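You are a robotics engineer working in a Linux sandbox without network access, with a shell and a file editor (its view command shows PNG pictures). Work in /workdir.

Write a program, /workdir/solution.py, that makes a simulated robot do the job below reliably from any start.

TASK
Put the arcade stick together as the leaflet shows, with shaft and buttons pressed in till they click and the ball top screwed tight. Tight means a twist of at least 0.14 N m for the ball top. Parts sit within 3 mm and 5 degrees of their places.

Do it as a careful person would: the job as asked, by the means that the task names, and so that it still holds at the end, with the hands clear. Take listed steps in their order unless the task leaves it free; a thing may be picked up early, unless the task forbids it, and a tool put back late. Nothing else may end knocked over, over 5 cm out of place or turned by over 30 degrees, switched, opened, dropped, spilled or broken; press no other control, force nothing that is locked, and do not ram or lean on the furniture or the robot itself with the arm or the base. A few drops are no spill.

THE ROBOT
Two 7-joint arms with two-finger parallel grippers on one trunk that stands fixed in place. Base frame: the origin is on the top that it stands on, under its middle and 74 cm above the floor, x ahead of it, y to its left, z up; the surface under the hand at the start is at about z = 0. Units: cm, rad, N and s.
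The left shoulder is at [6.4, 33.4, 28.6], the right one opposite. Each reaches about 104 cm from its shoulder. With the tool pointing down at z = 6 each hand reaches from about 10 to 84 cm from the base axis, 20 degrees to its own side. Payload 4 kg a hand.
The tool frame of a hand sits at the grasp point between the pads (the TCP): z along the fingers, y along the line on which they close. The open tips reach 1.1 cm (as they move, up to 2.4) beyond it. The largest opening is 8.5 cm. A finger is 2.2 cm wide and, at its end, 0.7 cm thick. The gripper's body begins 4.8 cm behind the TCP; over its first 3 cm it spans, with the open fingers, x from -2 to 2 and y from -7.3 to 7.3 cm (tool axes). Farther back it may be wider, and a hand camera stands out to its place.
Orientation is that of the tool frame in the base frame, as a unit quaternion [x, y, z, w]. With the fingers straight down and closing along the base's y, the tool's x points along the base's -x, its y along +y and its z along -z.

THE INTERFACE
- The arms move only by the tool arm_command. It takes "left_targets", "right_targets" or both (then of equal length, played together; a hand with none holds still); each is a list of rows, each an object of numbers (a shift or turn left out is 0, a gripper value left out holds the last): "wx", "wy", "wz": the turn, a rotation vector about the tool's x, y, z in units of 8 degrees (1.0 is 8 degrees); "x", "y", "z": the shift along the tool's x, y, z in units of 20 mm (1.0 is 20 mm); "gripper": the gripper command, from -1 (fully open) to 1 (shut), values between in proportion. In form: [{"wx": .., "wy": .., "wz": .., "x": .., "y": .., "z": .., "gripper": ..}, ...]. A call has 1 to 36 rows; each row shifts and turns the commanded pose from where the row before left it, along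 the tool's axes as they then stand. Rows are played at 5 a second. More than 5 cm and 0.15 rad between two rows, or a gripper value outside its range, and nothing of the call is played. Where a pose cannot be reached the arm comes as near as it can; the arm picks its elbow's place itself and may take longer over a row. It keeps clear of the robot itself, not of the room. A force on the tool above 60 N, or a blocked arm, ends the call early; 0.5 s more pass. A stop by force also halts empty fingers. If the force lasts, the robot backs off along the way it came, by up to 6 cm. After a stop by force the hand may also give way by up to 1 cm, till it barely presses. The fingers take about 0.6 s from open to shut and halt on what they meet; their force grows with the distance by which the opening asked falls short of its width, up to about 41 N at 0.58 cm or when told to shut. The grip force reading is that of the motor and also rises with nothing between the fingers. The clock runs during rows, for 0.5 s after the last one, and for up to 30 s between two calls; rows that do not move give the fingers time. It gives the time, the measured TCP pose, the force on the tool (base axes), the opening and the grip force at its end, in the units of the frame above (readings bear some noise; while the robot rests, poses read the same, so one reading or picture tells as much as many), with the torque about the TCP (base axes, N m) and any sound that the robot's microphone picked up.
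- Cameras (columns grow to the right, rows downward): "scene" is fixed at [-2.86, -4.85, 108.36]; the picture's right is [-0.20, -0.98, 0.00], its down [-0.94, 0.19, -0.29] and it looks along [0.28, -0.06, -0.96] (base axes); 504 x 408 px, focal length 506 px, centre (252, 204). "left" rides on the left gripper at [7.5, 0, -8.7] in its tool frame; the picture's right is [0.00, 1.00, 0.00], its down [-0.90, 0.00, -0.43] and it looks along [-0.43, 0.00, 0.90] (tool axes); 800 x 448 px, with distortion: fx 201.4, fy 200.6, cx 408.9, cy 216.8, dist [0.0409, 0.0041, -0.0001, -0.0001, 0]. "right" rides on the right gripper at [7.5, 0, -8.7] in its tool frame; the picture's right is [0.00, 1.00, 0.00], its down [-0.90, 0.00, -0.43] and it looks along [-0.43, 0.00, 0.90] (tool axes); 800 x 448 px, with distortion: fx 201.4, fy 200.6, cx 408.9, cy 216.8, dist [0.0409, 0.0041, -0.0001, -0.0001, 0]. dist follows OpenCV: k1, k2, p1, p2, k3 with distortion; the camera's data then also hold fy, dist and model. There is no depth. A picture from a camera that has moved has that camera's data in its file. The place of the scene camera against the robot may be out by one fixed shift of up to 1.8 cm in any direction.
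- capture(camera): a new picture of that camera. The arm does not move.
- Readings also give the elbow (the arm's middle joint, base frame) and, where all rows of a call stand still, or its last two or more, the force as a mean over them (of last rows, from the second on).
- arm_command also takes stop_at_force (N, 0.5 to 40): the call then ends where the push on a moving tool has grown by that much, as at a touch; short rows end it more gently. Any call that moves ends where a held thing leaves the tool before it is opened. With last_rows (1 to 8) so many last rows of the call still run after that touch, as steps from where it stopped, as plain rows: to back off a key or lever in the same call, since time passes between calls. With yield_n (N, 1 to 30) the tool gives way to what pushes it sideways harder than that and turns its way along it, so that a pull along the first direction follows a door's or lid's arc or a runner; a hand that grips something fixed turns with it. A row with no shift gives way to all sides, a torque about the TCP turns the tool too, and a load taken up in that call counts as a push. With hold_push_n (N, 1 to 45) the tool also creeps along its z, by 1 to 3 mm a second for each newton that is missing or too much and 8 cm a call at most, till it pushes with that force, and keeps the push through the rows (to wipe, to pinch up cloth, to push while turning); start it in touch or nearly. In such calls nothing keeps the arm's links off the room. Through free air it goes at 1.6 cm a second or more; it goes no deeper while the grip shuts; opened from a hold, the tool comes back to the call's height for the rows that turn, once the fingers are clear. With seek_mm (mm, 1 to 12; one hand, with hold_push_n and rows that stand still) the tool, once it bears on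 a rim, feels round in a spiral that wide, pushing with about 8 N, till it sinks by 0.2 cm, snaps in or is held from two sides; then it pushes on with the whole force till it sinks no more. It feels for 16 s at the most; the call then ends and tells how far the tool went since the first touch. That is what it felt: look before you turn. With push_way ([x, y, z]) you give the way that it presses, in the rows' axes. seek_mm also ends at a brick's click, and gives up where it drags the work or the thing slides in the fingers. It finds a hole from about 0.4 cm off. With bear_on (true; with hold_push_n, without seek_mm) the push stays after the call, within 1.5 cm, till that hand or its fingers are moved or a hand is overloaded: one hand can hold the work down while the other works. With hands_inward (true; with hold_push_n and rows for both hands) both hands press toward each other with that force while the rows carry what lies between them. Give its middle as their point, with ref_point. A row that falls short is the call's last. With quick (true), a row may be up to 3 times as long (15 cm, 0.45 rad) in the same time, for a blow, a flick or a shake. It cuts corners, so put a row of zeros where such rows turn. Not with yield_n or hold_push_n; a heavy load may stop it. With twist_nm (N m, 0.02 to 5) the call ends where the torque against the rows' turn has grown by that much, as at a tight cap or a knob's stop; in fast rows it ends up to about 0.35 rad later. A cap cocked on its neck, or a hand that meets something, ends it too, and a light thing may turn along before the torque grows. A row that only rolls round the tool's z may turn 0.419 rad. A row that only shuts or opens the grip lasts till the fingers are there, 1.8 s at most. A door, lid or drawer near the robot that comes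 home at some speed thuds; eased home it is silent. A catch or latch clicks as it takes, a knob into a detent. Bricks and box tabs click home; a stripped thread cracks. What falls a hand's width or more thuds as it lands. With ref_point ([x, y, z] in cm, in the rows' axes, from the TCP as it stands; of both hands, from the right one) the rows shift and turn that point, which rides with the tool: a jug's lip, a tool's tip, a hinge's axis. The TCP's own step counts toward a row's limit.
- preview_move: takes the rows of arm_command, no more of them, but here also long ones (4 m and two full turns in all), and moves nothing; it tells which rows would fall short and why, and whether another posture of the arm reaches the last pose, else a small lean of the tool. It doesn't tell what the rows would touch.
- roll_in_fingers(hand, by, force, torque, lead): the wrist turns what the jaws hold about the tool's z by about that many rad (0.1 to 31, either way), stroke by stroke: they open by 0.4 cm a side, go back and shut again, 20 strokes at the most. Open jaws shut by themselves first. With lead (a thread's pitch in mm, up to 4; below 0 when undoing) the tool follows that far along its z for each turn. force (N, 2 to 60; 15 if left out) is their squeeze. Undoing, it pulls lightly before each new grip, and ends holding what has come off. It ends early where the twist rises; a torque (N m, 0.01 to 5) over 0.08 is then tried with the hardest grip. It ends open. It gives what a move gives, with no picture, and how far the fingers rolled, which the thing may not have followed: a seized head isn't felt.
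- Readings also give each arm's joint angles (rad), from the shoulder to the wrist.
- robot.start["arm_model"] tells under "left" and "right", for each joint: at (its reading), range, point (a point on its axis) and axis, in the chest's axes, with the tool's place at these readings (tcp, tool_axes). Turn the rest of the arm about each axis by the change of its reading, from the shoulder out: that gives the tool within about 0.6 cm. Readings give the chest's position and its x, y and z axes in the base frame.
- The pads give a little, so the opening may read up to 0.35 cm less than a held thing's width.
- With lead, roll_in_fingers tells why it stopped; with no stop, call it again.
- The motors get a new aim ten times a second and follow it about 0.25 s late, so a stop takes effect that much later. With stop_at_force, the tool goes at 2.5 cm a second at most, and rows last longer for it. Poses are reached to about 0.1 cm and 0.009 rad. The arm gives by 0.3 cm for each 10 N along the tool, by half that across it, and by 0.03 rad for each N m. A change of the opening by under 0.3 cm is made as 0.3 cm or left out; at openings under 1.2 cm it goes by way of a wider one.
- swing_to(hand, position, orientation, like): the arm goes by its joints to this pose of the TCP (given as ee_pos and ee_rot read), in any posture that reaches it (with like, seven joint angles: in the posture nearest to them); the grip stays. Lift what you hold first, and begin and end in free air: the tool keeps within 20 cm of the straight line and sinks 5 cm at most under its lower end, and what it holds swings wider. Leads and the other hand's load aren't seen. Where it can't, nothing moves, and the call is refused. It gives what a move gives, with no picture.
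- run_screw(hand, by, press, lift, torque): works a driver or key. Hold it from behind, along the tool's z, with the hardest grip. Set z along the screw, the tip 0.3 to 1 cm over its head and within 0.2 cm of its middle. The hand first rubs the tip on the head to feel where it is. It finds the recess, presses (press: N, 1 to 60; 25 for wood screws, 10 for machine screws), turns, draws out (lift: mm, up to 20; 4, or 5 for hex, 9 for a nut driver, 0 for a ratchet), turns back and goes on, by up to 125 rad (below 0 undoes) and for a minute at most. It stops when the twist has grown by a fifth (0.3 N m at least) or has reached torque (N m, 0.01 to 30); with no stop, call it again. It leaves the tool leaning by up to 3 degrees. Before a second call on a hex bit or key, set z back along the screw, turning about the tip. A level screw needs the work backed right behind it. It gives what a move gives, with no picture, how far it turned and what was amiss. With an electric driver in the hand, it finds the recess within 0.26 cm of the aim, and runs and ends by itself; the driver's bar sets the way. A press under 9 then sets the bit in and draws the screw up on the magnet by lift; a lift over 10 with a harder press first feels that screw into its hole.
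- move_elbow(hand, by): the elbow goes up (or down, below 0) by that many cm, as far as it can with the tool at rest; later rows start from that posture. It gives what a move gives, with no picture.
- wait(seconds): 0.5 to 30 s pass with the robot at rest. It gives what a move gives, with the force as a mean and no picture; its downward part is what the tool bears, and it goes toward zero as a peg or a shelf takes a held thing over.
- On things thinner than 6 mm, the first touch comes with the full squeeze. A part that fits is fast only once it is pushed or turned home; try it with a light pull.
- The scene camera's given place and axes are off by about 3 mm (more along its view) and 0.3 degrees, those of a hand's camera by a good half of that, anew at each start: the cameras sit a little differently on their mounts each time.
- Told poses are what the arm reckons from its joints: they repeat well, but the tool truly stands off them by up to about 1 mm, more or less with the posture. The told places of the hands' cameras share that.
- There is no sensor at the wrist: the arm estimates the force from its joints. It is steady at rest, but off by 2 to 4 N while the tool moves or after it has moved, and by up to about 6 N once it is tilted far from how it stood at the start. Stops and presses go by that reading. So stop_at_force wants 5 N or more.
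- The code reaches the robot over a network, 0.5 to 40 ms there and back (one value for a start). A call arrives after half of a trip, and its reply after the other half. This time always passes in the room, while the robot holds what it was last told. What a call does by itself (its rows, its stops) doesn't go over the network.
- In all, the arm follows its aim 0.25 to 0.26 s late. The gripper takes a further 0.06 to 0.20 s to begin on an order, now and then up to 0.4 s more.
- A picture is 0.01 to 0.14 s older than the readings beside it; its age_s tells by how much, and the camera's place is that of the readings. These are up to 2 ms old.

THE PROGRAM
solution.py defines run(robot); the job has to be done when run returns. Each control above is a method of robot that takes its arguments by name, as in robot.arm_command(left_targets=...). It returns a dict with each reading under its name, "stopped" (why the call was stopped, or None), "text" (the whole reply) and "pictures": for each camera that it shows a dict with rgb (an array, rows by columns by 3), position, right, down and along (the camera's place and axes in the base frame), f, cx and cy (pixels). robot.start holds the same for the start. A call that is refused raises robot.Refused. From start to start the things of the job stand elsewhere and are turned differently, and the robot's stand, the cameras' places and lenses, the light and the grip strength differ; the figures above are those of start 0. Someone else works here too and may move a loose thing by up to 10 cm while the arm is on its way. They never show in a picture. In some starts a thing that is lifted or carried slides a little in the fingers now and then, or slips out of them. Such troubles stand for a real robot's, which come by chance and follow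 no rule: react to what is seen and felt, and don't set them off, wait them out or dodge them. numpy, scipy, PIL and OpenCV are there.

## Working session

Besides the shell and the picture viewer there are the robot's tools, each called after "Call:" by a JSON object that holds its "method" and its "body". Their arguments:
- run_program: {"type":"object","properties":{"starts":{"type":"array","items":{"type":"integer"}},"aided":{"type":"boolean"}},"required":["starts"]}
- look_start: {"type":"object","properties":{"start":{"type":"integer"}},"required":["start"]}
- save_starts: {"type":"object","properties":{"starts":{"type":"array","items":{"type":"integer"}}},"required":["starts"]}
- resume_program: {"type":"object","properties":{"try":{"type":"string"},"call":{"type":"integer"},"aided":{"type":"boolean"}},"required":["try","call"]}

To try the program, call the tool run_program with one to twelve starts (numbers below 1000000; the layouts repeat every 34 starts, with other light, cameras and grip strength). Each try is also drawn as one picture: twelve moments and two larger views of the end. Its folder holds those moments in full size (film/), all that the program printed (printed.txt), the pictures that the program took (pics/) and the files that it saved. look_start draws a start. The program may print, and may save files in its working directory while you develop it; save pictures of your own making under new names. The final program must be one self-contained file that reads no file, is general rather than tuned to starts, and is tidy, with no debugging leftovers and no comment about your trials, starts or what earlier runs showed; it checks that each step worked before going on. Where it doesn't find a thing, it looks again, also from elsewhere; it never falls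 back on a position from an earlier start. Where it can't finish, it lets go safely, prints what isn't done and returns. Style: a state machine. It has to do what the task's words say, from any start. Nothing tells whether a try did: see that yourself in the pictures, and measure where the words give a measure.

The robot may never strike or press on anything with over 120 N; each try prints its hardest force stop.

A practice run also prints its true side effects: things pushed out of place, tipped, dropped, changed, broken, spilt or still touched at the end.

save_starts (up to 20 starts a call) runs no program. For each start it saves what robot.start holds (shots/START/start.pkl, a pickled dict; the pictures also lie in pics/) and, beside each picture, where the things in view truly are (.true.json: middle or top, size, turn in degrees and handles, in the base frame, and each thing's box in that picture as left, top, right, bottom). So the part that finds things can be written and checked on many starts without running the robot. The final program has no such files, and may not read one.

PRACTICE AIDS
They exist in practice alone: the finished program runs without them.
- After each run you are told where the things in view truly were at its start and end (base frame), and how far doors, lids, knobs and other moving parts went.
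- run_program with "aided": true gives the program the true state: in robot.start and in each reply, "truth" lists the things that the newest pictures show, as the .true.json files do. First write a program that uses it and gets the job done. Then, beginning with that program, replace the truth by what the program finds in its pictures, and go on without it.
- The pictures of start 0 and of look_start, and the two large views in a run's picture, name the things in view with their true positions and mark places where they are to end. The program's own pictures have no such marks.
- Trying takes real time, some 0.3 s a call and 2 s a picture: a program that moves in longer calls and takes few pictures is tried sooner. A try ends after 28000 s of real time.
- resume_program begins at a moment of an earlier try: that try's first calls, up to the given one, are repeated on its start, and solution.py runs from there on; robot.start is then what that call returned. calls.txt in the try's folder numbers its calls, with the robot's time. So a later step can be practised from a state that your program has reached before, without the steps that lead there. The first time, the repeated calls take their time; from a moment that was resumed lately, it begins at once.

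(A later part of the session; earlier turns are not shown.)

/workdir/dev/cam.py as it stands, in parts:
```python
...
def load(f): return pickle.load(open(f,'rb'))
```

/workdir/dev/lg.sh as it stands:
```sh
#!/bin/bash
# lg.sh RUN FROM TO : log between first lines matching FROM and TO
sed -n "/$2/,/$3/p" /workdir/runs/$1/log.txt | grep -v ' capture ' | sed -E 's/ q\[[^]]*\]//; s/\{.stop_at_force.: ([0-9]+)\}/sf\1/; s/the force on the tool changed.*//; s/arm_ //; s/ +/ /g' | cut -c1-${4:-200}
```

Call:
{"method": "run_program", "body": {"starts": [2,3,4,5,6,7,8,9,10,11,13,17], "aided": true}}

```text
start 2: the program ran to its end; ended at 460 s after 340 calls; force stops 0; side effects: none; picture: runs/019_start2/film.png
truly, at the start (base frame, cm): shaft sleeve middle [44.5, 40.3, 1.9], turned 87.0 degrees; dust collar middle [35.6, 26.6, 1.6], turned 96.0 degrees; large arcade button middle [31.7, -21.9, 1.4], turned 174.0 degrees; large arcade button middle [12.3, 6.9, 1.4], turned -109.0 degrees; large arcade button middle [42.3, -19.0, 1.4], turned -51.0 degrees; large arcade button middle [13.8, -37.0, 1.4], turned -99.0 degrees; large arcade button middle [27.5, -42.2, 1.4], turned 57.0 degrees; large arcade button middle [42.0, -3.8, 1.4], turned 3.0 degrees; large arcade button middle [34.3, -42.4, 1.4], turned 159.0 degrees; large arcade button middle [25.2, -26.8, 1.4], turned -114.0 degrees; small arcade button middle [58.9, 29.5, 1.4], turned -42.0 degrees; small arcade button middle [4.4, 13.6, 1.4], turned -131.0 degrees; lever shaft middle [36.6, 34.8, 4.5], turned 99.0 degrees; ball top middle [10.7, 15.4, 1.7], turned -88.0 degrees; leaflet middle [56.9, 2.1, 13.3], turned -92.0 degrees; peg board middle [34.6, 28.9, 1.3], turned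 -81.0 degrees
truly, at the end (base frame, cm): shaft sleeve middle [27.3, 10.6, 7.7], turned 29.0 degrees; dust collar middle [27.2, 10.5, 6.4], turned 69.0 degrees; large arcade button middle [24.9, -5.6, 5.2], turned -146.0 degrees; large arcade button middle [29.1, -1.5, 5.2], turned -142.0 degrees; large arcade button middle [23.5, 2.6, 5.2], turned -10.0 degrees; large arcade button middle [28.4, -9.7, 5.2], turned -41.0 degrees; large arcade button middle [29.1, -5.6, 5.2], turned 131.0 degrees; large arcade button middle [24.9, -1.5, 5.2], turned 34.0 degrees; large arcade button middle [27.7, 2.6, 5.2], turned -125.0 degrees; large arcade button middle [24.2, -9.7, 5.2], turned -115.0 degrees; small arcade button middle [35.3, -5.4, 5.2], turned -85.0 degrees; small arcade button middle [35.3, -9.4, 5.2], turned 169.0 degrees; ball top middle [9.7, 15.4, 1.7], turned -52.0 degrees; peg board middle [34.6, 28.9, 1.3], turned -81.0 degrees
Stopping: too many tries to align
Not done: red ball top
fitted 13 sim 460 real 1754 0sur 2cho 2ins 2aim 5set 13ali 13ins 13ali 13ins 13ali 13ins 13ali 13ins 13ali 13ins 13ali 13ins 13ali 13ins 13ali 13ins 13ali 13ins 13ali 13ins 13ali 13ins 13ali 13ins 13ali 13ins 13ali 13giv

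start 3: the program ran to its end; ended at 491 s after 348 calls; force stops 0; side effects: none; picture: runs/019_start3/film.png
truly, at the start (base frame, cm): shaft sleeve middle [46.9, 0.1, 1.9], turned 112.0 degrees; dust collar middle [55.3, 31.2, 0.6], turned -102.0 degrees; large arcade button middle [39.8, -20.2, 1.4], turned 125.0 degrees; large arcade button middle [36.5, -27.7, 1.4], turned -86.0 degrees; large arcade button middle [28.5, -25.5, 1.4], turned -85.0 degrees; large arcade button middle [15.4, -30.0, 1.4], turned 84.0 degrees; large arcade button middle [43.8, -39.1, 1.4], turned 138.0 degrees; large arcade button middle [26.6, -14.4, 1.4], turned 50.0 degrees; large arcade button middle [44.6, -26.4, 1.4], turned -175.0 degrees; large arcade button middle [45.5, -13.9, 1.4], turned 84.0 degrees; small arcade button middle [47.5, 39.0, 1.4], turned -21.0 degrees; small arcade button middle [11.2, 18.3, 1.4], turned 129.0 degrees; lever shaft middle [39.5, 42.7, 4.5], turned 70.0 degrees; ball top middle [38.4, 25.1, 1.7], turned 168.0 degrees; leaflet middle [60.8, 5.2, 13.3], turned -91.0 degrees; arcade stick case middle [33.5, 6.4, 2.9], turned -90.0 degrees
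truly, at the end (base frame, cm): shaft sleeve middle [32.3, 15.8, 7.7], turned 152.0 degrees; dust collar middle [32.3, 15.8, 6.4], turned -135.0 degrees; large arcade button middle [29.9, -0.4, 5.2], turned 154.0 degrees; large arcade button middle [34.1, 3.7, 5.2], turned -40.0 degrees; large arcade button middle [28.5, 7.8, 5.2], turned -72.0 degrees; large arcade button middle [29.9, 3.7, 5.2], turned 116.0 degrees; large arcade button middle [34.1, -0.4, 5.2], turned -165.0 degrees; large arcade button middle [33.4, -4.5, 5.2], turned 48.0 degrees; large arcade button middle [32.7, 7.8, 5.2], turned -127.0 degrees; large arcade button middle [29.2, -4.5, 5.2], turned 109.0 degrees; small arcade button middle [40.3, -0.2, 5.2], turned -58.0 degrees; small arcade button middle [40.3, -4.2, 5.2], turned 65.0 degrees; lever shaft middle [32.3, 15.8, 7.1], turned 51.0 degrees; ball top middle [12.5, -7.5, 1.7], turned 107.0 degrees; peg board middle [34.8, 38.6, 1.3], turned -110.0 degrees
Stopping: too many tries to align
Not done: red ball top
fitted 13 sim 491 real 1926 0sur 7set 10car 10ali 10ali 10ins 13ali 13ins 13ali 13ins 13ali 13ins 13ali 13ins 13ali 13ins 13ali 13ins 13ali 13ins 13ali 13ins 13ali 13ins 13ali 13ins 13ali 13ins 13ali 13ins 13ali 13ins 13ali 13giv

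start 4: the program ran to its end; ended at 273 s after 196 calls; force stops 0; side effects: none; picture: runs/019_start4/film.png
truly, at the start (base frame, cm): shaft sleeve middle [20.0, 20.9, 1.9], turned -68.0 degrees; dust collar middle [46.5, 27.9, 0.6], turned 170.0 degrees; large arcade button middle [3.8, -21.0, 1.4], turned 179.0 degrees; large arcade button middle [44.6, -27.5, 1.4], turned 170.0 degrees; large arcade button middle [43.7, -10.1, 1.4], turned -23.0 degrees; large arcade button middle [33.1, -28.0, 1.4], turned -117.0 degrees; large arcade button middle [40.2, -36.4, 1.4], turned 84.0 degrees; large arcade button middle [35.5, -19.8, 1.4], turned -128.0 degrees; large arcade button middle [7.5, -14.4, 1.4], turned 55.0 degrees; large arcade button middle [16.6, -27.3, 1.4], turned -146.0 degrees; small arcade button middle [18.2, 41.4, 1.4], turned -120.0 degrees; small arcade button middle [14.8, 1.3, 1.4], turned -22.0 degrees; lever shaft middle [35.1, 39.5, 4.5], turned 95.0 degrees; ball top middle [4.7, 10.3, 1.7], turned -150.0 degrees; leaflet middle [57.4, 1.4, 13.3], turned -90.0 degrees; arcade stick case middle [28.5, 1.4, 2.9], turned -90.0 degrees
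truly, at the end (base frame, cm): shaft sleeve middle [20.0, 20.9, 1.9], turned -68.0 degrees; dust collar middle [46.5, 27.9, 0.6], turned 170.0 degrees; large arcade button middle [3.8, -21.0, 1.4], turned 179.0 degrees; large arcade button middle [29.1, -1.5, 5.2], turned -147.0 degrees; large arcade button middle [23.5, 2.6, 5.2], turned 4.0 degrees; large arcade button middle [28.4, -9.7, 5.2], turned -86.0 degrees; large arcade button middle [29.1, -5.6, 5.2], turned 140.0 degrees; large arcade button middle [24.9, -1.5, 5.2], turned -103.0 degrees; large arcade button middle [27.7, 2.6, 5.2], turned 86.0 degrees; large arcade button middle [16.6, -27.3, 1.4], turned -146.0 degrees; small arcade button middle [35.3, -5.4, 5.2], turned 167.0 degrees; small arcade button middle [35.3, -9.4, 5.2], turned -7.0 degrees; lever shaft middle [35.1, 39.5, 4.5], turned 95.0 degrees; ball top middle [4.7, 10.3, 1.7], turned -150.0 degrees; peg board middle [32.6, 33.8, 1.3], turned -85.0 degrees
Stopping: too many tries to recover
Not done: red large button, yellow large button, metal shaft, black sleeve, black dust collar, red ball top
fitted 8 sim 273 real 968 0sur 2cho 2ins 2aim 8rec 8cho 8ins 8rec 8rec 8rec 8rec 8rec 8rec 8rec 8rec 8rec 8rec 8rec 8rec 8rec 8rec 8giv

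start 5: the program ran to its end; ended at 598 s after 287 calls; force stops 0; side effects: none; picture: runs/019_start5/film.png
truly, at the start (base frame, cm): shaft sleeve middle [20.4, 37.4, 1.9], turned 68.0 degrees; dust collar middle [61.0, 32.3, 0.6], turned -11.0 degrees; large arcade button middle [42.8, -13.2, 1.4], turned -93.0 degrees; large arcade button middle [48.5, -9.0, 1.4], turned -59.0 degrees; large arcade button middle [14.9, -8.0, 1.4], turned 96.0 degrees; large arcade button middle [39.6, -40.3, 1.4], turned 60.0 degrees; large arcade button middle [34.3, -14.1, 1.4], turned 169.0 degrees; large arcade button middle [21.7, -36.6, 1.4], turned -98.0 degrees; large arcade button middle [42.8, -22.0, 1.4], turned 106.0 degrees; large arcade button middle [14.3, -22.1, 1.4], turned 36.0 degrees; small arcade button middle [27.4, 39.0, 1.4], turned -35.0 degrees; small arcade button middle [29.7, 26.2, 1.4], turned 159.0 degrees; lever shaft middle [43.4, 42.1, 4.5], turned 91.0 degrees; ball top middle [28.2, 32.7, 1.7], turned 151.0 degrees; peg board middle [40.5, 36.6, 1.3], turned -89.0 degrees; arcade stick case middle [33.5, 6.4, 2.9], turned -90.0 degrees
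truly, at the end (base frame, cm): shaft sleeve middle [32.3, 15.6, 7.7], turned 25.0 degrees; dust collar middle [32.3, 15.6, 6.4], turned -44.0 degrees; large arcade button middle [32.7, 7.6, 5.2], turned -63.0 degrees; large arcade button middle [29.2, -4.7, 5.2], turned -47.0 degrees; large arcade button middle [34.1, -0.6, 5.2], turned 129.0 degrees; large arcade button middle [33.4, -4.7, 5.2], turned 121.0 degrees; large arcade button middle [28.5, 7.6, 5.2], turned -163.0 degrees; large arcade button middle [29.9, 3.5, 5.2], turned -102.0 degrees; large arcade button middle [29.9, -0.6, 5.2], turned 124.0 degrees; large arcade button middle [34.1, 3.5, 5.2], turned 108.0 degrees; small arcade button middle [40.3, -0.4, 5.2], turned -95.0 degrees; small arcade button middle [40.3, -4.4, 5.2], turned 129.0 degrees; lever shaft middle [32.3, 15.6, 7.1], turned -14.0 degrees; ball top middle [32.3, 15.6, 11.4], turned 62.0 degrees; peg board middle [40.5, 36.6, 1.3], turned -89.0 degrees
The arcade stick is put together.
fitted 14 sim 598 real 2424 0sur 8cho 8ins 8aim 13set

start 6: the program ran to its end; ended at 606 s after 432 calls; force stops 0; side effects: none; picture: runs/019_start6/film.png
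truly, at the start (base frame, cm): shaft sleeve middle [48.0, 20.2, 1.9], turned 70.0 degrees; dust collar middle [39.1, 10.7, 0.6], turned 87.0 degrees; large arcade button middle [58.7, -46.4, 1.4], turned -119.0 degrees; large arcade button middle [43.8, -34.6, 1.4], turned -135.0 degrees; large arcade button middle [11.1, -21.1, 1.4], turned 151.0 degrees; large arcade button middle [50.2, -47.8, 1.4], turned -60.0 degrees; large arcade button middle [37.8, -52.4, 1.4], turned -127.0 degrees; large arcade button middle [36.5, -31.2, 1.4], turned 119.0 degrees; large arcade button middle [17.1, -30.7, 1.4], turned 78.0 degrees; large arcade button middle [23.5, -30.8, 1.4], turned -35.0 degrees; small arcade button middle [16.8, -15.0, 1.4], turned 22.0 degrees; small arcade button middle [18.5, 15.8, 1.4], turned -69.0 degrees; lever shaft middle [40.7, 28.9, 4.5], turned 88.0 degrees; ball top middle [10.7, 0.6, 1.7], turned -121.0 degrees; leaflet middle [60.6, -15.4, 13.3], turned -89.0 degrees; arcade stick case middle [33.5, -8.6, 2.9], turned -90.0 degrees
truly, at the end (base frame, cm): dust collar middle [31.5, 2.3, 6.4], turned 73.0 degrees; large arcade button middle [32.1, -5.6, 5.2], turned -48.0 degrees; large arcade button middle [28.8, -17.9, 5.2], turned -105.0 degrees; large arcade button middle [33.6, -13.8, 5.2], turned -153.0 degrees; large arcade button middle [29.3, -9.7, 5.2], turned -3.0 degrees; large arcade button middle [27.9, -5.7, 5.2], turned -53.0 degrees; large arcade button middle [33.0, -17.9, 5.2], turned 132.0 degrees; large arcade button middle [29.4, -13.8, 5.2], turned 124.0 degrees; large arcade button middle [33.5, -9.7, 5.2], turned 13.0 degrees; small arcade button middle [39.8, -13.5, 5.2], turned 59.0 degrees; small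 arcade button middle [39.9, -17.5, 5.2], turned -127.0 degrees; ball top middle [31.5, 2.4, 12.0], turned -105.0 degrees; peg board middle [37.4, 23.5, 1.3], turned -92.0 degrees; leaflet middle [60.6, -15.4, 13.3], turned -89.0 degrees
Stopping: too many tries to survey
Not done: red ball top
fitted 13 sim 606 real 2317 0sur 7ali 7ins 7ali 7ins 8cho 8ins 8aim 8set 8cho 8ins 8aim 13set 13ali 13ins 13ali 13ins 13ali 13ins 13ali 13ins 13ali 13ins 13ali 13ins 13ali 13ins 13rec 13sur 13cho 13sur 13cho 13sur 13cho 13sur 13cho 13sur 13cho 13sur 13cho 13sur 13giv

start 7: the program ran to its end; ended at 150 s after 96 calls; force stops 0; side effects: none; picture: runs/019_start7/film.png
truly, at the start (base frame, cm): shaft sleeve middle [2.5, 8.0, 2.9], turned -55.0 degrees; dust collar middle [-5.8, 18.5, 1.6], turned -99.0 degrees; large arcade button middle [12.7, -24.8, 1.4], turned -57.0 degrees; large arcade button middle [27.8, -39.1, 1.4], turned -138.0 degrees; large arcade button middle [50.3, -33.1, 1.4], turned -26.0 degrees; large arcade button middle [37.2, -26.6, 1.4], turned -105.0 degrees; large arcade button middle [47.1, -13.8, 1.4], turned 74.0 degrees; large arcade button middle [51.4, -22.9, 1.4], turned -40.0 degrees; large arcade button middle [38.7, -48.6, 1.4], turned 27.0 degrees; large arcade button middle [43.0, -18.7, 1.4], turned -55.0 degrees; small arcade button middle [10.9, -13.2, 1.4], turned -99.0 degrees; small arcade button middle [19.8, 19.7, 1.4], turned -171.0 degrees; lever shaft middle [0.9, 21.8, 4.5], turned 133.0 degrees; ball top middle [5.7, 14.5, 2.7], turned 53.0 degrees; leaflet middle [50.2, 6.1, 13.3], turned -45.0 degrees; arcade stick case middle [26.2, -7.1, 2.9], turned -45.0 degrees
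truly, at the end (base frame, cm): shaft sleeve middle [2.5, 8.0, 2.9], turned -55.0 degrees; dust collar middle [-5.8, 18.5, 1.6], turned -99.0 degrees; large arcade button middle [12.7, -24.8, 1.4], turned -57.0 degrees; large arcade button middle [27.8, -39.1, 1.4], turned -138.0 degrees; large arcade button middle [50.3, -33.1, 1.4], turned -26.0 degrees; large arcade button middle [37.2, -26.6, 1.4], turned -105.0 degrees; large arcade button middle [47.1, -13.8, 1.4], turned 74.0 degrees; large arcade button middle [51.4, -22.9, 1.4], turned -40.0 degrees; large arcade button middle [38.7, -48.6, 1.4], turned 27.0 degrees; large arcade button middle [43.0, -18.7, 1.4], turned -55.0 degrees; small arcade button middle [35.9, -7.1, 5.2], turned -63.0 degrees; small arcade button middle [38.7, -10.0, 5.2], turned 149.0 degrees; lever shaft middle [0.9, 21.8, 4.5], turned 133.0 degrees; ball top middle [5.7, 14.5, 2.7], turned 53.0 degrees
Stopping: too many tries to choose
Not done: red large button, yellow large button, green large button, blue large button, green large button, blue large button, red large button, yellow large button, metal shaft, black sleeve, black dust collar, red ball top
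fitted 2 sim 150 real 525 0sur 2rec 2cho 2ins 2rec 2cho 2ins 2rec 2cho 2ins 2rec 2cho 2ins 2rec 2cho 2ins 2rec 2cho 2ins 2rec 2cho 2ins 2rec 2cho 2ins 2rec 2cho 2ins 2rec 2cho 2ins 2rec 2cho 2ins 2rec 2cho 2ins 2rec 2cho 2ins 2rec 2cho 2giv

start 8: the program ran to its end; ended at 639 s after 306 calls; force stops 0; side effects: none; picture: runs/019_start8/film.png
truly, at the start (base frame, cm): shaft sleeve middle [17.0, 13.9, 1.9], turned 101.0 degrees; dust collar middle [17.6, 40.2, 0.6], turned -52.0 degrees; large arcade button middle [27.8, -38.2, 1.4], turned 36.0 degrees; large arcade button middle [57.7, -24.5, 1.4], turned 64.0 degrees; large arcade button middle [43.7, -21.6, 1.4], turned 98.0 degrees; large arcade button middle [25.5, -15.7, 1.4], turned -121.0 degrees; large arcade button middle [16.8, -6.4, 1.4], turned -177.0 degrees; large arcade button middle [37.6, -13.1, 1.4], turned 40.0 degrees; large arcade button middle [27.0, -26.5, 1.4], turned -3.0 degrees; large arcade button middle [40.6, -28.4, 1.4], turned 5.0 degrees; small arcade button middle [25.4, 45.3, 1.4], turned -50.0 degrees; small arcade button middle [26.5, 38.4, 1.4], turned -102.0 degrees; lever shaft middle [45.3, 38.1, 4.5], turned 89.0 degrees; ball top middle [28.5, 27.4, 1.7], turned 9.0 degrees; leaflet middle [61.4, 7.6, 13.3], turned -92.0 degrees; arcade stick case middle [33.5, 6.4, 2.9], turned -90.0 degrees
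truly, at the end (base frame, cm): shaft sleeve middle [32.3, 15.6, 7.7], turned 87.0 degrees; dust collar middle [32.2, 15.6, 6.4], turned -113.0 degrees; large arcade button middle [32.7, 7.6, 5.2], turned 109.0 degrees; large arcade button middle [29.2, -4.7, 5.2], turned 108.0 degrees; large arcade button middle [28.5, 7.6, 5.2], turned 145.0 degrees; large arcade button middle [29.9, 3.5, 5.2], turned -108.0 degrees; large arcade button middle [34.1, -0.6, 5.2], turned -146.0 degrees; large arcade button middle [33.4, -4.7, 5.2], turned 37.0 degrees; large arcade button middle [29.9, -0.6, 5.2], turned 12.0 degrees; large arcade button middle [34.1, 3.5, 5.2], turned 51.0 degrees; small arcade button middle [40.3, -0.4, 5.2], turned -125.0 degrees; ball top middle [32.3, 15.6, 11.4], turned -73.0 degrees; peg board middle [42.3, 32.7, 1.3], turned -91.0 degrees
The arcade stick is put together.
fitted 14 sim 639 real 2509 0sur 1ali 1ins 6cho 6ins 6aim 7ali 7ins 8cho 8ins 8aim 12set

start 9: the program ran to its end; ended at 601 s after 275 calls; force stops 0; side effects: none; picture: runs/019_start9/film.png
truly, at the start (base frame, cm): shaft sleeve middle [47.3, 10.1, 1.9], turned 44.0 degrees; dust collar middle [25.8, 35.8, 0.6], turned -35.0 degrees; large arcade button middle [24.5, -32.8, 1.4], turned -119.0 degrees; large arcade button middle [23.7, -17.7, 1.4], turned -175.0 degrees; large arcade button middle [44.4, -27.7, 1.4], turned -90.0 degrees; large arcade button middle [48.8, 5.2, 1.4], turned -157.0 degrees; large arcade button middle [38.3, -15.7, 1.4], turned 131.0 degrees; large arcade button middle [18.1, 14.8, 1.4], turned 20.0 degrees; large arcade button middle [47.8, -13.3, 1.4], turned 29.0 degrees; small arcade button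 middle [47.9, 22.5, 1.4], turned 144.0 degrees; small arcade button middle [54.3, 32.8, 1.4], turned 132.0 degrees; lever shaft middle [39.3, 44.5, 4.5], turned 94.0 degrees; ball top middle [27.7, 25.8, 1.7], turned -11.0 degrees; arcade stick case middle [33.5, 6.4, 2.9], turned -90.0 degrees; leaflet middle [62.4, 6.4, 13.3], turned -90.0 degrees; peg board middle [36.7, 38.8, 1.3], turned -86.0 degrees
truly, at the end (base frame, cm): shaft sleeve middle [32.3, 15.6, 7.7], turned 96.0 degrees; dust collar middle [32.2, 15.5, 6.4], turned -81.0 degrees; large arcade button middle [29.9, -0.6, 5.2], turned -154.0 degrees; large arcade button middle [34.1, 3.5, 5.2], turned -60.0 degrees; large arcade button middle [34.1, -0.6, 5.2], turned -160.0 degrees; large arcade button middle [33.4, -4.7, 5.2], turned -41.0 degrees; large arcade button middle [28.5, 7.6, 5.2], turned -146.0 degrees; large arcade button middle [29.9, 3.5, 5.2], turned 161.0 degrees; large arcade button middle [32.7, 7.6, 5.2], turned 5.0 degrees; large arcade button middle [29.2, -4.7, 5.2], turned 61.0 degrees; small arcade button middle [40.3, -0.4, 5.2], turned 116.0 degrees; small arcade button middle [40.3, -4.4, 5.2], turned 84.0 degrees; lever shaft middle [32.3, 15.6, 7.1], turned -19.0 degrees; ball top middle [32.3, 15.6, 11.4], turned -95.0 degrees; peg board middle [36.7, 38.8, 1.3], turned -86.0 degrees
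The arcade stick is put together.
fitted 14 sim 601 real 2314 0sur 1cho 1ins

start 10: the program ran to its end; ended at 337 s after 232 calls; force stops 0; side effects: none; picture: runs/019_start10/film.png
truly, at the start (base frame, cm): shaft sleeve middle [27.1, 18.0, 1.9], turned 112.0 degrees; dust collar middle [20.7, 17.7, 0.6], turned 94.0 degrees; large arcade button middle [47.4, -34.8, 1.4], turned 63.0 degrees; large arcade button middle [15.1, -20.2, 1.4], turned 122.0 degrees; large arcade button middle [17.4, -52.1, 1.4], turned 156.0 degrees; large arcade button middle [56.8, -40.9, 1.4], turned -106.0 degrees; large arcade button middle [34.9, -52.1, 1.4], turned -138.0 degrees; large arcade button middle [47.3, -45.9, 1.4], turned -105.0 degrees; large arcade button middle [12.7, -40.1, 1.4], turned -7.0 degrees; large arcade button middle [23.6, -37.3, 1.4], turned 95.0 degrees; small arcade button middle [24.0, 8.1, 1.4], turned 143.0 degrees; small arcade button middle [51.5, 21.6, 1.4], turned 161.0 degrees; lever shaft middle [40.9, 23.5, 4.5], turned 83.0 degrees; ball top middle [35.7, 5.0, 1.7], turned -180.0 degrees; leaflet middle [62.7, -11.4, 13.3], turned -90.0 degrees; arcade stick case middle [33.5, -13.6, 2.9], turned -90.0 degrees
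truly, at the end (base frame, cm): shaft sleeve middle [27.1, 18.0, 1.9], turned 112.0 degrees; dust collar middle [20.7, 17.7, 0.6], turned 94.0 degrees; large arcade button middle [32.7, -12.4, 5.2], turned 108.0 degrees; large arcade button middle [34.1, -16.5, 5.2], turned 139.0 degrees; large arcade button middle [28.5, -12.4, 5.2], turned -145.0 degrees; large arcade button middle [29.9, -16.5, 5.2], turned -54.0 degrees; large arcade button middle [34.1, -20.6, 5.2], turned -94.0 degrees; large arcade button middle [33.4, -24.7, 5.2], turned -75.0 degrees; large arcade button middle [29.9, -20.6, 5.2], turned 63.0 degrees; large arcade button middle [29.2, -24.7, 5.2], turned 77.0 degrees; small arcade button middle [40.3, -20.4, 5.2], turned 103.0 degrees; small arcade button middle [40.3, -24.4, 5.2], turned 162.0 degrees; lever shaft middle [40.9, 23.5, 4.5], turned 83.0 degrees; ball top middle [35.7, 5.0, 1.7], turned -180.0 degrees; peg board middle [37.3, 18.4, 1.3], turned -97.0 degrees
Stopping: too many tries to survey
Not done: metal shaft, black sleeve, black dust collar, red ball top
fitted 10 sim 337 real 1197 0sur 8set 10cho 10sur 10rec 10cho 10sur 10rec 10cho 10sur 10rec 10cho 10sur 10rec 10cho 10sur 10rec 10cho 10sur 10rec 10cho 10sur 10giv

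start 11: the program ran to its end; ended at 433 s after 329 calls; force stops 0; side effects: none; picture: runs/019_start11/film.png
truly, at the start (base frame, cm): shaft sleeve middle [33.4, 37.0, 1.9], turned -65.0 degrees; dust collar middle [46.7, 40.7, 0.6], turned 91.0 degrees; large arcade button middle [20.2, -33.1, 1.4], turned 167.0 degrees; large arcade button middle [36.3, -36.5, 1.4], turned 92.0 degrees; large arcade button middle [41.8, -24.7, 1.4], turned 164.0 degrees; large arcade button middle [33.4, -25.5, 1.4], turned 30.0 degrees; large arcade button middle [47.8, -7.2, 1.4], turned 102.0 degrees; large arcade button middle [14.1, 2.4, 1.4], turned 7.0 degrees; large arcade button middle [48.6, -21.6, 1.4], turned 59.0 degrees; large arcade button middle [49.1, -32.8, 1.4], turned 111.0 degrees; small arcade button middle [11.1, 18.1, 1.4], turned -136.0 degrees; small arcade button middle [21.5, 39.0, 1.4], turned -156.0 degrees; lever shaft middle [39.1, 28.5, 4.5], turned 94.0 degrees; ball top middle [48.1, 20.7, 1.7], turned -145.0 degrees; peg board middle [36.5, 22.8, 1.3], turned -86.0 degrees; arcade stick case middle [33.5, -3.6, 2.9], turned -90.0 degrees
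truly, at the end (base frame, cm): shaft sleeve middle [31.5, 8.4, 7.7], turned -111.0 degrees; dust collar middle [31.5, 8.3, 6.4], turned 34.0 degrees; large arcade button middle [32.0, 0.5, 5.2], turned -146.0 degrees; large arcade button middle [33.4, -3.6, 5.2], turned 178.0 degrees; large arcade button middle [33.5, -7.7, 5.2], turned -174.0 degrees; large arcade button middle [29.2, -3.7, 5.2], turned 60.0 degrees; large arcade button middle [27.8, 0.4, 5.2], turned 57.0 degrees; large arcade button middle [32.9, -11.8, 5.2], turned -41.0 degrees; large arcade button middle [29.3, -7.8, 5.2], turned 59.0 degrees; large arcade button middle [28.7, -11.9, 5.2], turned 162.0 degrees; small arcade button middle [39.7, -7.4, 5.2], turned 178.0 degrees; small arcade button middle [39.7, -11.4, 5.2], turned -107.0 degrees; lever shaft middle [31.5, 8.4, 7.1], turned 65.0 degrees; ball top middle [15.1, -4.9, 1.7], turned 164.0 degrees; peg board middle [36.5, 23.0, 1.3], turned -87.0 degrees
Stopping: too many tries to align
Not done: red ball top
fitted 13 sim 433 real 1825 0sur 13ali 13ins 13ali 13ins 13ali 13ins 13ali 13ins 13ali 13ins 13ali 13ins 13ali 13ins 13ali 13ins 13ali 13ins 13ali 13ins 13ali 13ins 13ali 13ins 13ali 13ins 13ali 13giv

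start 13: the program ran to its end; ended at 502 s after 352 calls; force stops 13, the hardest at 99 N; side effects: none; picture: runs/019_start13/film.png
truly, at the start (base frame, cm): shaft sleeve middle [46.2, 3.5, 1.9], turned 18.0 degrees; dust collar middle [15.2, 17.8, 0.6], turned -173.0 degrees; large arcade button middle [10.4, -19.4, 1.4], turned -129.0 degrees; large arcade button middle [48.1, -24.7, 1.4], turned 90.0 degrees; large arcade button middle [40.4, -26.0, 1.4], turned -38.0 degrees; large arcade button middle [29.9, -25.7, 1.4], turned 104.0 degrees; large arcade button middle [48.0, -2.2, 1.4], turned -162.0 degrees; large arcade button middle [54.2, -30.5, 1.4], turned -144.0 degrees; large arcade button middle [38.2, -40.5, 1.4], turned -73.0 degrees; large arcade button middle [30.1, -35.4, 1.4], turned -14.0 degrees; small arcade button middle [16.6, 0.2, 1.4], turned -61.0 degrees; small arcade button middle [49.5, 29.3, 1.4], turned 136.0 degrees; lever shaft middle [38.0, 30.9, 4.5], turned 78.0 degrees; ball top middle [27.9, 38.7, 1.6], turned -148.0 degrees; arcade stick case middle [33.5, -3.6, 2.9], turned -90.0 degrees; leaflet middle [62.4, -3.5, 13.3], turned -90.0 degrees
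truly, at the end (base frame, cm): shaft sleeve middle [32.3, 5.6, 7.7], turned 42.0 degrees; dust collar middle [32.3, 5.5, 6.4], turned 150.0 degrees; large arcade button middle [32.7, -2.4, 5.2], turned -102.0 degrees; large arcade button middle [29.2, -14.7, 5.2], turned 124.0 degrees; large arcade button middle [34.1, -10.6, 5.2], turned -4.0 degrees; large arcade button middle [33.4, -14.7, 5.2], turned 124.0 degrees; large arcade button middle [28.5, -2.4, 5.2], turned 150.0 degrees; large arcade button middle [29.9, -6.5, 5.2], turned -102.0 degrees; large arcade button middle [29.9, -10.6, 5.2], turned -16.0 degrees; large arcade button middle [34.1, -6.5, 5.2], turned 41.0 degrees; small arcade button middle [40.3, -10.4, 5.2], turned -47.0 degrees; small arcade button middle [40.3, -14.4, 5.2], turned 91.0 degrees; ball top middle [45.5, 46.9, 1.7], turned 177.0 degrees; peg board middle [33.9, 26.2, 1.3], turned -102.0 degrees
Stopping: too many tries to choose
Not done: red ball top
fitted 13 sim 502 real 1794 0sur 3ali 3ins 8cho 8ins 8aim 11rec 11cho 11ins 11aim 11gra 11car 11ali 11car 11set 11cho 11ins 11aim 11gra 11car 11ali 13set 13rec 13cho 13ins 13aim 13rec 13cho 13ins 13aim 13rec 13cho 13ins 13aim 13rec 13cho 13ins 13aim 13rec 13cho 13ins 13aim 13rec 13cho 13ins 13aim 13rec 13cho 13ins 13aim 13rec

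start 17: the program ran to its end; ended at 421 s after 281 calls; force stops 0; side effects: none; picture: runs/019_start17/film.png
truly, at the start (base frame, cm): shaft sleeve middle [38.9, -18.3, 1.9], turned 53.0 degrees; dust collar middle [15.4, 9.3, 1.4], turned -130.0 degrees; large arcade button middle [35.7, -34.6, 1.4], turned -110.0 degrees; large arcade button middle [30.7, -44.6, 1.4], turned -111.0 degrees; large arcade button middle [38.6, -58.6, 1.4], turned 177.0 degrees; large arcade button middle [-0.9, -42.5, 1.4], turned 71.0 degrees; large arcade button middle [23.7, -35.5, 1.4], turned 51.0 degrees; large arcade button middle [14.0, -37.7, 1.4], turned -179.0 degrees; large arcade button middle [6.7, -21.9, 1.4], turned -54.0 degrees; large arcade button middle [41.9, -51.3, 1.4], turned -30.0 degrees; small arcade button middle [32.2, 8.2, 1.4], turned 145.0 degrees; small arcade button middle [11.7, 23.5, 1.4], turned 54.0 degrees; lever shaft middle [23.7, 20.9, 4.5], turned 93.0 degrees; ball top middle [35.0, 14.9, 1.7], turned -171.0 degrees; leaflet middle [51.9, -19.8, 13.3], turned -91.0 degrees; arcade stick case middle [23.5, -13.6, 2.9], turned -90.0 degrees
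truly, at the end (base frame, cm): shaft sleeve middle [38.9, -18.3, 1.9], turned 53.0 degrees; dust collar middle [15.4, 9.3, 1.4], turned -130.0 degrees; large arcade button middle [19.9, -20.6, 5.2], turned -59.0 degrees; large arcade button middle [24.1, -16.5, 5.2], turned -39.0 degrees; large arcade button middle [18.5, -12.4, 5.2], turned -90.0 degrees; large arcade button middle [23.4, -24.7, 5.2], turned -141.0 degrees; large arcade button middle [24.1, -20.6, 5.2], turned 161.0 degrees; large arcade button middle [19.9, -16.5, 5.2], turned -147.0 degrees; large arcade button middle [22.7, -12.4, 5.2], turned 19.0 degrees; large arcade button middle [19.2, -24.7, 5.2], turned 78.0 degrees; small arcade button middle [30.3, -20.4, 5.2], turned 132.0 degrees; small arcade button middle [30.3, -24.4, 5.2], turned 4.0 degrees; lever shaft middle [23.7, 20.9, 4.5], turned 93.0 degrees; ball top middle [35.0, 14.9, 1.7], turned -171.0 degrees; leaflet middle [51.9, -19.8, 13.3], turned -91.0 degrees
Stopping: too many tries to recover
Not done: metal shaft, black sleeve, black dust collar, red ball top
fitted 10 sim 421 real 1435 0sur 2ali 2ins 2ali 2ins 2ali 2ins 5cho 5ins 5aim 5set 5cho 5ins 5aim 7sur 7cho 7set 7cho 10rec 10cho 10ins 10rec 10cho 10ins 10rec 10cho 10ins 10rec 10cho 10ins 10rec 10cho 10ins 10rec 10cho 10ins 10rec 10rec 10rec 10rec 10rec 10rec 10rec 10rec 10rec 10giv
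```

```bash
cd /workdir; dev/lg.sh 019_start2 'GRASP step 13' 'XXX' 170 | head -32; echo; dev/lg.sh 019_start11 'ALIGN step 13' 'XXX' 170 | head -12; echo;  dev/lg.sh 019_start9 'ALIGN step 13' 'XXX' 170 | head -14; echo;  dev/lg.sh 019_start6 'ALIGN step 13' 'SURVEY' 170 | tail -22
```

```text
GRASP step 13 call 274 t=390
 275 390.8 r n1 p[17.14 19.05 6.91] y-59.9/0.1/0.1 F[0 0 2] g5.76 
 276 393.1 r n9 p[17.14 19.1 3.17] y-59.9/0.1/0.1 F[-1 0 3] g5.76 sf8 
 277 394.7 r n1 p[17.14 19.08 3.17] y-59.9/0.1/0.1 F[-1 0 3] g3.44 
CARRY step 13 call 277 t=395
 278 397.3 r n10 p[27.21 10.53 15.34] y-74.9/0.0/0.3 F[-1 0 0] g3.44 
ALIGN step 13 call 278 t=397
 find_load: foot [-0.01 0. 3.17]->[0.14 0.03 3.05] slant 0.1->0.1 s0.58 ~ ball top err[ 0.1 -0.03 0.19] tilt 107 (0.01s)
 fit_case: [28.58 1.31] 270.05 true [28.5, 1.4] -90.0 met 1.00 (0.01s)
 aim [27.37 10.36 13.15]
INSERT step 13 call 279 t=397
 280 398.5 r n3 p[27.32 10.37 14.01] y-74.9/0.1/0.1 F[-2 0 1] g3.44 
 281 400.0 r n5 p[27.35 10.37 13.69] y-74.9/0.0/0.3 F[0 0 0] g3.44 sf7 stopped in row 5 (right hand): 
 282 400.9 r n2 p[27.29 10.3 15.55] y-74.9/0.1/0.2 F[ 0 -2 -1] g3.44 
ALIGN step 13 call 282 t=401
 find_load: foot [0.14 0.03 3.05]->[0.23 0.07 2.96] slant 0.1->0.1 s0.77 ~ ball top err[0.1 0.04 0.29] tilt 107 (0.01s)
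 fit_case: [28.57 1.31] 270.03 true [28.5, 1.4] -90.0 met 1.00 (0.01s)
 aim [27.35 10.26 13.06]
INSERT step 13 call 283 t=401
 284 402.3 r n4 p[27.33 10.26 13.89] y-74.9/0.0/0.3 F[-1 -2 3] g3.44 
 285 404.0 r n5 p[27.36 10.26 13.7 ] y-74.9/0.0/0.3 F[-2 -3 2] g3.44 sf7 stopped in row 5 (right hand): 
 286 404.9 r n2 p[27.32 10.24 15.44] y-74.9/0.1/0.2 F[ 0 -1 -2] g3.44 
ALIGN step 13 call 286 t=405
 find_load: foot [0.23 0.07 2.96]->[0.26 0.06 2.89] slant 0.1->0.1 s0.78 ~ ball top err[0.11 0.11 0.35] tilt 107 (0.01s)
 fit_case: [28.57 1.31] 269.98 true [28.5, 1.4] -90.0 met 1.00 (0.01s)
 aim [27.38 10.24 12.99]
INSERT step 13 call 287 t=405
 288 406.3 r n4 p[27.33 10.19 13.85] y-74.9/0.0/0.3 F[-2 -1 2] g3.44 
 289 407.6 r n5 p[27.34 10.21 13.68] y-74.9/0.0/0.3 F[-2 -2 4] g3.44 sf7 stopped in row 4 (right hand): 
 290 408.5 r n2 p[27.29 10.2 15.34] y-74.9/0.1/0.2 F[-3 -3 0] g3.44 
ALIGN step 13 call 290 t=408
 find_load: foot [0.26 0.06 2.89]->[0.25 0.05 2.87] slant 0.1->0.1 s0.82 ~ ball top err[0.07 0.06 0.37] tilt 107 (0.01s)

ALIGN step 13 call 264 t=368
 find_load: foot [ 0.02 -0. 3.22]->[ 0.12 -0.04 3.11] slant -0.0->0.0 s0.74 ~ ball top err[-0.05 -0.17 0.11] tilt 1 (0.01s)
 fit_case: [33.55 -3.67] 269.89 true [33.5, -3.6] -90.0 met 1.00 (0.01s)
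 aim [32.41 5.66 13.21]
INSERT step 13 call 265 t=368
 266 369.7 l n3 p[32.4 5.64 13.99] y60.3/0.1/0.1 F[-1 0 0] g3.48 
 267 371.0 l n5 p[32.32 5.58 13.59] y60.1/0.2/0.1 F[-3 -2 1] g3.43 sf7 stopped in row 4 (left hand): 
 268 372.1 l n2 p[32.4 5.65 15.53] y60.2/0.1/0.1 F[-1 0 0] g3.43 
ALIGN step 13 call 268 t=372
 find_load: foot [ 0.12 -0.04 3.11]->[ 0.16 -0.05 3.05] slant 0.0->0.0 s0.78 ~ ball top err[-0.04 -0.21 0.18] tilt 0 (0.01s)
 fit_case: [33.48 -3.39] 269.93 true [33.5, -3.3] -90.0 met 1.00 (0.01s)
 aim [32.33 5.98 13.15]

ALIGN step 13 call 265 t=392
 find_load: foot [ 0.12 -0. 3.32]->[0.19 0.08 3.25] slant -0.0->0.0 s0.73 ~ ball top err[ 0.06 -0.1 0.08] tilt 0 (0.01s)
 fit_case: [33.6 6.27] 269.91 true [33.5, 6.4] -90.0 met 0.99 (0.01s)
 aim [32.28 15.3 13.35]
INSERT step 13 call 266 t=392
 267 393.1 r n3 p[32.26 15.29 14.09] y-104.9/0.0/0.2 F[-1 0 0] g3.41 
 268 394.5 r n5 p[32.25 15.33 13.63] y-104.9/0.0/0.2 F[-1 0 1] g3.41 sf7 stopped in row 5 (right hand): 
SCREW step 13 call 268 t=394
 269 458.8 roll r n0 p[32.3 15.57 13.41] y44.6/-0.3/-0.5 F[-2 -1 0] g5.04 {'by': 20, 'force': 20, 'torque': 0.35, 'lead': 1.0} fingers rolled: 16.232 | strokes: 6
 270 518.6 roll r n0 p[32.34 15.61 13.3 ] y44.7/-0.0/-0.3 F[-1 0 1] g5.04 {'by': 20, 'force': 20, 'torque': 0.35, 'lead': 1.0} fingers rolled: 12.566 | strokes: 5
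 271 582.2 roll r n0 p[32.29 15.59 13.31] y-163.9/0.0/0.6 F[-2 0 0] g5.01 {'by': 20, 'force': 20, 'torque': 0.35, 'lead': 1.0} fingers rolled: 9.652 | strokes: 6 | stoppe
 272 594.2 roll r n0 p[32.25 15.6 13.3 ] y-174.6/-0.1/0.5 F[-1 0 1] g5.08 {'by': 20, 'force': 20, 'torque': 0.35, 'lead': 1.0} fingers rolled: 0.035 | strokes: 2 | stoppe
 273 595.2 r n1 p[32.25 15.6 13.3 ] y-174.6/-0.1/0.5 F[-1 0 1] g5.49 
 274 596.7 r n4 p[32.27 15.6 18.29] y-174.7/-0.1/0.5 F[-1 0 0] g5.53 

 aim [31.49 2.02 13.29]
INSERT step 13 call 332 t=470
 333 470.8 l n3 p[31.52 2.3 14.38] y-179.8/-1.0/-0.2 F[-1 6 -8] g3.45 
 334 471.8 l n2 p[31.52 2.28 14.41] y-179.8/-1.0/-0.3 F[-1 8 -8] g3.45 
 335 472.7 l n2 p[31.58 1.92 14.36] y-179.7/-0.9/-0.5 F[ 1 6 -11] g3.45 
 336 473.7 l n2 p[31.57 1.93 14.35] y-179.7/-0.8/-0.5 F[ 1 4 -11] g3.45 
 337 475.2 l n6 p[31.47 2.05 14. ] y-179.7/-0.8/-0.1 F[ -1 -1 -14] g3.45 sf7 stopped in row 5 (left hand): 
 338 476.1 l n2 p[31.47 1.93 15.59] y179.8/-0.5/-0.1 F[ -1 -4 -17] g3.45 
ALIGN step 13 call 338 t=476
 find_load: foot [0.31 0.04 3.19]->[0.32 0.03 3.29] slant -0.2->-0.2 s0.69 ~ ball top err[ 0.27 -0.1 0.4 ] tilt 4 (0.01s)
 fit_case: [33.04 -6.94] 270.34 true [32.8, -6.6] -89.0 met 0.43 (0.01s)
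 aim [31.49 2.28 13.39]
INSERT step 13 call 339 t=476
 340 477.4 l n3 p[31.49 2.7 14.46] y180.0/-0.6/-0.8 F[-2 5 -8] g3.20 
 341 478.3 l n2 p[31.48 2.68 14.46] y179.8/-0.5/-1.1 F[-2 10 -5] g3.20 
 342 479.3 l n2 p[31.52 2.29 14.49] y180.0/-0.6/-1.1 F[-2 11 -4] g3.20 
 343 480.5 l n6 p[31.51 2.31 14.74] y180.0/-0.6/-1.0 F[-2 0 -8] g3.04 sf7 stopped in row 3 (left hand): 
 344 481.8 l n2 p[31.63 2.25 16.07] y179.5/-0.3/-0.3 F[-1 0 3] g0.00 stopped in row 2 (left hand): the held thing left the tool; the commanded pose is now the measured on
RECOVER step 13 call 344 t=482
 345 483.8 wait l n0 p[31.56 2.18 16.1 ] y179.5/-0.5/-0.2 F[-2 -2 4] g0.00 {'seconds': 1.5} 
 346 485.2 l n4 p[31.55 2.26 21.9 ] y179.5/-0.3/-0.3 F[-2 -1 -2] g0.00 
SURVEY step 13 call 346 t=485
```

```bash
cd /workdir && dev/lg.sh 019_start6 'CARRY step 13' 'SURVEY' 150 | grep -v 'fit_case\|aim\|^INS\|^ALI' | sed -n '14,48p'; echo; grep -n 'ball' runs/019_start2/log.txt | cut -c1-150 | head -12; python - <<'EOF'
import pickle
ms,_=pickle.load(open('/workdir/runs/019_start2/meta.pkl','rb')); last=None
for m in ms:
    b=[(t['centre'],t['tilt']) for t in m['truth'] or () if 'ball' in t['name']]
    if b and b!=last: print(m['n'],m['state'],m['fitted'],b); last=b
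EOF
```

```text
 identify: red ball top mid[12.49 -5. 1.7 ] ax[ 0. -0. 1.] s0.72~ ball top err[-0.01 -0.1 -0. ] tilt 0 (0.04s)
 grip left cost 0.4 p[12.49 -5. 3.17] yp[150. 0.] open 5.7
GRASP step 13 call 288 t=425
 289 425.7 l n1 p[12.49 -4.95 6.86] y149.8/-0.2/0.1 F[-1 -1 1] g5.72 
 290 428.1 l n9 p[12.45 -4.96 3.07] y149.8/-0.2/0.1 F[-1 -2 0] g5.72 sf8 
 291 429.7 l n1 p[12.45 -4.96 3.18] y149.9/-0.2/0.1 F[-1 -1 3] g3.48 
CARRY step 13 call 291 t=430
 292 432.5 l n11 p[32.3 0.59 15.26] y179.7/0.0/0.2 F[-1 0 0] g3.48 
 find_load: foot [0.07 0. 3.18]->[0. 0.04 3.11] slant -0.2->-0.2 s0.68 ~ ball top err[-0.01 -0.05 0.05] tilt 0 (0.01s)
 294 433.7 l n3 p[32.22 0.51 13.97] y179.5/0.0/0.2 F[-1 -1 1] g3.48 
 295 435.4 l n5 p[32.24 0.56 13.59] y179.5/0.0/0.3 F[-1 0 2] g3.48 sf7 stopped in row 5 (left hand): 
 296 436.3 l n2 p[32.26 0.49 15.56] y179.7/-0.5/0.0 F[0 0 0] g3.48 
 find_load: foot [0. 0.04 3.11]->[0.09 0.02 3.12] slant -0.2->-0.2 s0.76 ~ ball top err[ 0.03 -0.03 0.14] tilt 0 (0.01s)
 298 437.6 l n3 p[31.91 0.6 14.01] y179.8/-0.5/-0.1 F[0 0 2] g3.48 
 299 438.5 l n2 p[32.1 0.6 14.06] y179.8/-0.5/0.0 F[0 0 2] g3.48 
 300 439.5 l n2 p[31.93 0.58 14.03] y179.7/-0.5/0.0 F[0 0 1] g3.48 
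 301 441.1 l n5 p[32. 0.61 13.61] y179.8/-0.5/0.1 F[0 0 2] g3.48 sf7 stopped in row 5 (left hand): 
 302 442.1 l n2 p[31.97 0.59 15.58] y179.7/-0.5/0.0 F[-1 -1 -1] g3.48 
 find_load: foot [0.09 0.02 3.12]->[0.11 0.05 3.14] slant -0.2->-0.2 s0.69 ~ ball top err[ 0.06 -0.06 0.14] tilt 0 (0.01s)
 304 443.3 l n3 p[31.71 0.71 14.07] y179.8/-0.5/0.0 F[ 0 -1 0] g3.48 
 305 444.2 l n2 p[31.79 0.83 14.05] y179.8/-0.5/0.0 F[ 0 -1 0] g3.48 
 306 445.7 l n5 p[31.76 0.81 13.63] y179.8/-0.5/0.0 F[ 0 -1 0] g3.48 sf7 stopped in row 4 (left hand): 
 307 446.6 l n2 p[31.79 0.85 15.61] y179.8/-0.5/0.0 F[-2 0 0] g3.48 
 find_load: foot [0.11 0.05 3.14]->[0.1 0.04 3.15] slant -0.2->-0.2 s0.76 ~ ball top err[-0.03 -0.09 0.16] tilt 0 (0.01s)
 309 447.9 l n3 p[31.55 0.98 14.02] y179.8/-0.5/-0.1 F[-1 -1 0] g3.48 
 310 449.6 l n5 p[31.56 0.97 13.6 ] y179.8/-0.5/0.0 F[-2 -1 1] g3.48 sf7 stopped in row 5 (left hand): 
 311 450.5 l n2 p[31.54 0.98 15.69] y179.7/-0.5/0.0 F[-1 -2 -2] g3.48 
 find_load: foot [0.1 0.04 3.15]->[0.1 0.01 3.15] slant -0.2->-0.2 s0.74 ~ ball top err[ 0.02 -0.03 0.14] tilt 0 (0.01s)
 313 451.7 l n3 p[31.36 1.15 14.07] y179.8/-0.5/-0.1 F[-1 0 0] g3.48 
 314 452.7 l n2 p[31.39 0.97 14.1 ] y179.7/-0.5/0.0 F[-1 0 0] g3.48 
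 315 453.6 l n2 p[31.3 1.07 14.09] y179.8/-0.5/0.0 F[-1 -1 0] g3.48 
 316 455.1 l n5 p[31.36 1.09 13.61] y179.8/-0.5/0.0 F[0 0 0] g3.48 sf7 stopped in row 5 (left hand): 
 317 456.1 l n2 p[31.2 1.15 14.79] y179.7/-0.6/-0.6 F[ -1 -3 -18] g3.48 
 find_load: foot [0.1 0.01 3.15]->[0.22 0.02 3.11] slant -0.2->-0.2 s0.70 ~ ball top err[ 0.1 -0.06 0.18] tilt 3 (0.01s)
 319 457.3 l n3 p[31.36 1.4 14.45] y179.7/-0.5/-0.1 F[ -2 0 -15] g3.48 

119:    identify: red large button mid[10.82 15.28  1.4 ] ax[-0. -0.  1.] s0.79~ ball top err[ 0.12 -0.12 -0.3 ] tilt 0 (0.04s)
131:    identify: red ball top mid[ 34.29 -42.52   1.7 ] ax[ 0. -0.  1.] s0.79~ large arcade button err[-0.01 -0.12  0.3 ] tilt 0 (0.03s)
353:    identify: red ball top mid[ 31.7  -21.99   1.7 ] ax[ 0. -0.  1.] s0.81~ large arcade button err[-0.   -0.09  0.3 ] tilt 0 (0.03s)
514:    identify: red ball top mid[17.16 19.1   1.7 ] ax[ 0. -0.  1.] s0.78~ ball top err[ 0.16 -0.1  -0.  ] tilt 106 (0.03s)
519:    identify: red ball top mid[17.15 19.08  1.7 ] ax[ 0. -0.  1.] s0.71~ ball top err[ 0.15 -0.12 -0.  ] tilt 106 (0.05s)
529:    find_load: foot [-0.01  0.    3.17]->[0.14 0.03 3.05] slant 0.1->0.1 s0.58 ~ ball top err[ 0.1  -0.03  0.19] tilt 107 (0.01s)
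538:    find_load: foot [0.14 0.03 3.05]->[0.23 0.07 2.96] slant 0.1->0.1 s0.77 ~ ball top err[0.1  0.04 0.29] tilt 107 (0.01s)
547:    find_load: foot [0.23 0.07 2.96]->[0.26 0.06 2.89] slant 0.1->0.1 s0.78 ~ ball top err[0.11 0.11 0.35] tilt 107 (0.01s)
556:    find_load: foot [0.26 0.06 2.89]->[0.25 0.05 2.87] slant 0.1->0.1 s0.82 ~ ball top err[0.07 0.06 0.37] tilt 107 (0.01s)
565:    find_load: foot [0.25 0.05 2.87]->[0.26 0.05 2.89] slant 0.1->0.1 s0.79 ~ ball top err[0.07 0.07 0.31] tilt 106 (0.01s)
574:    find_load: foot [0.26 0.05 2.89]->[0.27 0.05 2.89] slant 0.1->0.1 s0.81 ~ ball top err[0.08 0.1  0.34] tilt 107 (0.01s)
583:    find_load: foot [0.27 0.05 2.89]->[0.27 0.06 2.86] slant 0.1->0.1 s0.79 ~ ball top err[0.13 0.1  0.36] tilt 107 (0.01s)
6 SURVEY 0 [([10.7, 15.4, 1.7], 0)]
72 AIM 2 [([17.0, 19.2, 1.7], 106)]
279 ALIGN 13 [([27.1, 10.7, 13.8], 107)]
283 ALIGN 13 [([27.2, 10.5, 14.0], 107)]
287 ALIGN 13 [([27.2, 10.4, 13.9], 107)]
291 ALIGN 13 [([27.2, 10.4, 13.8], 107)]
295 ALIGN 13 [([27.2, 10.4, 13.8], 106)]
299 ALIGN 13 [([27.2, 10.4, 13.8], 107)]
311 ALIGN 13 [([27.2, 10.3, 13.8], 107)]
315 ALIGN 13 [([27.2, 10.4, 13.8], 107)]
319 ALIGN 13 [([27.2, 10.4, 13.9], 107)]
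324 ALIGN 13 [([27.3, 10.4, 13.9], 107)]
328 ALIGN 13 [([27.3, 10.5, 13.8], 107)]
332 ALIGN 13 [([27.3, 10.4, 13.8], 107)]
```

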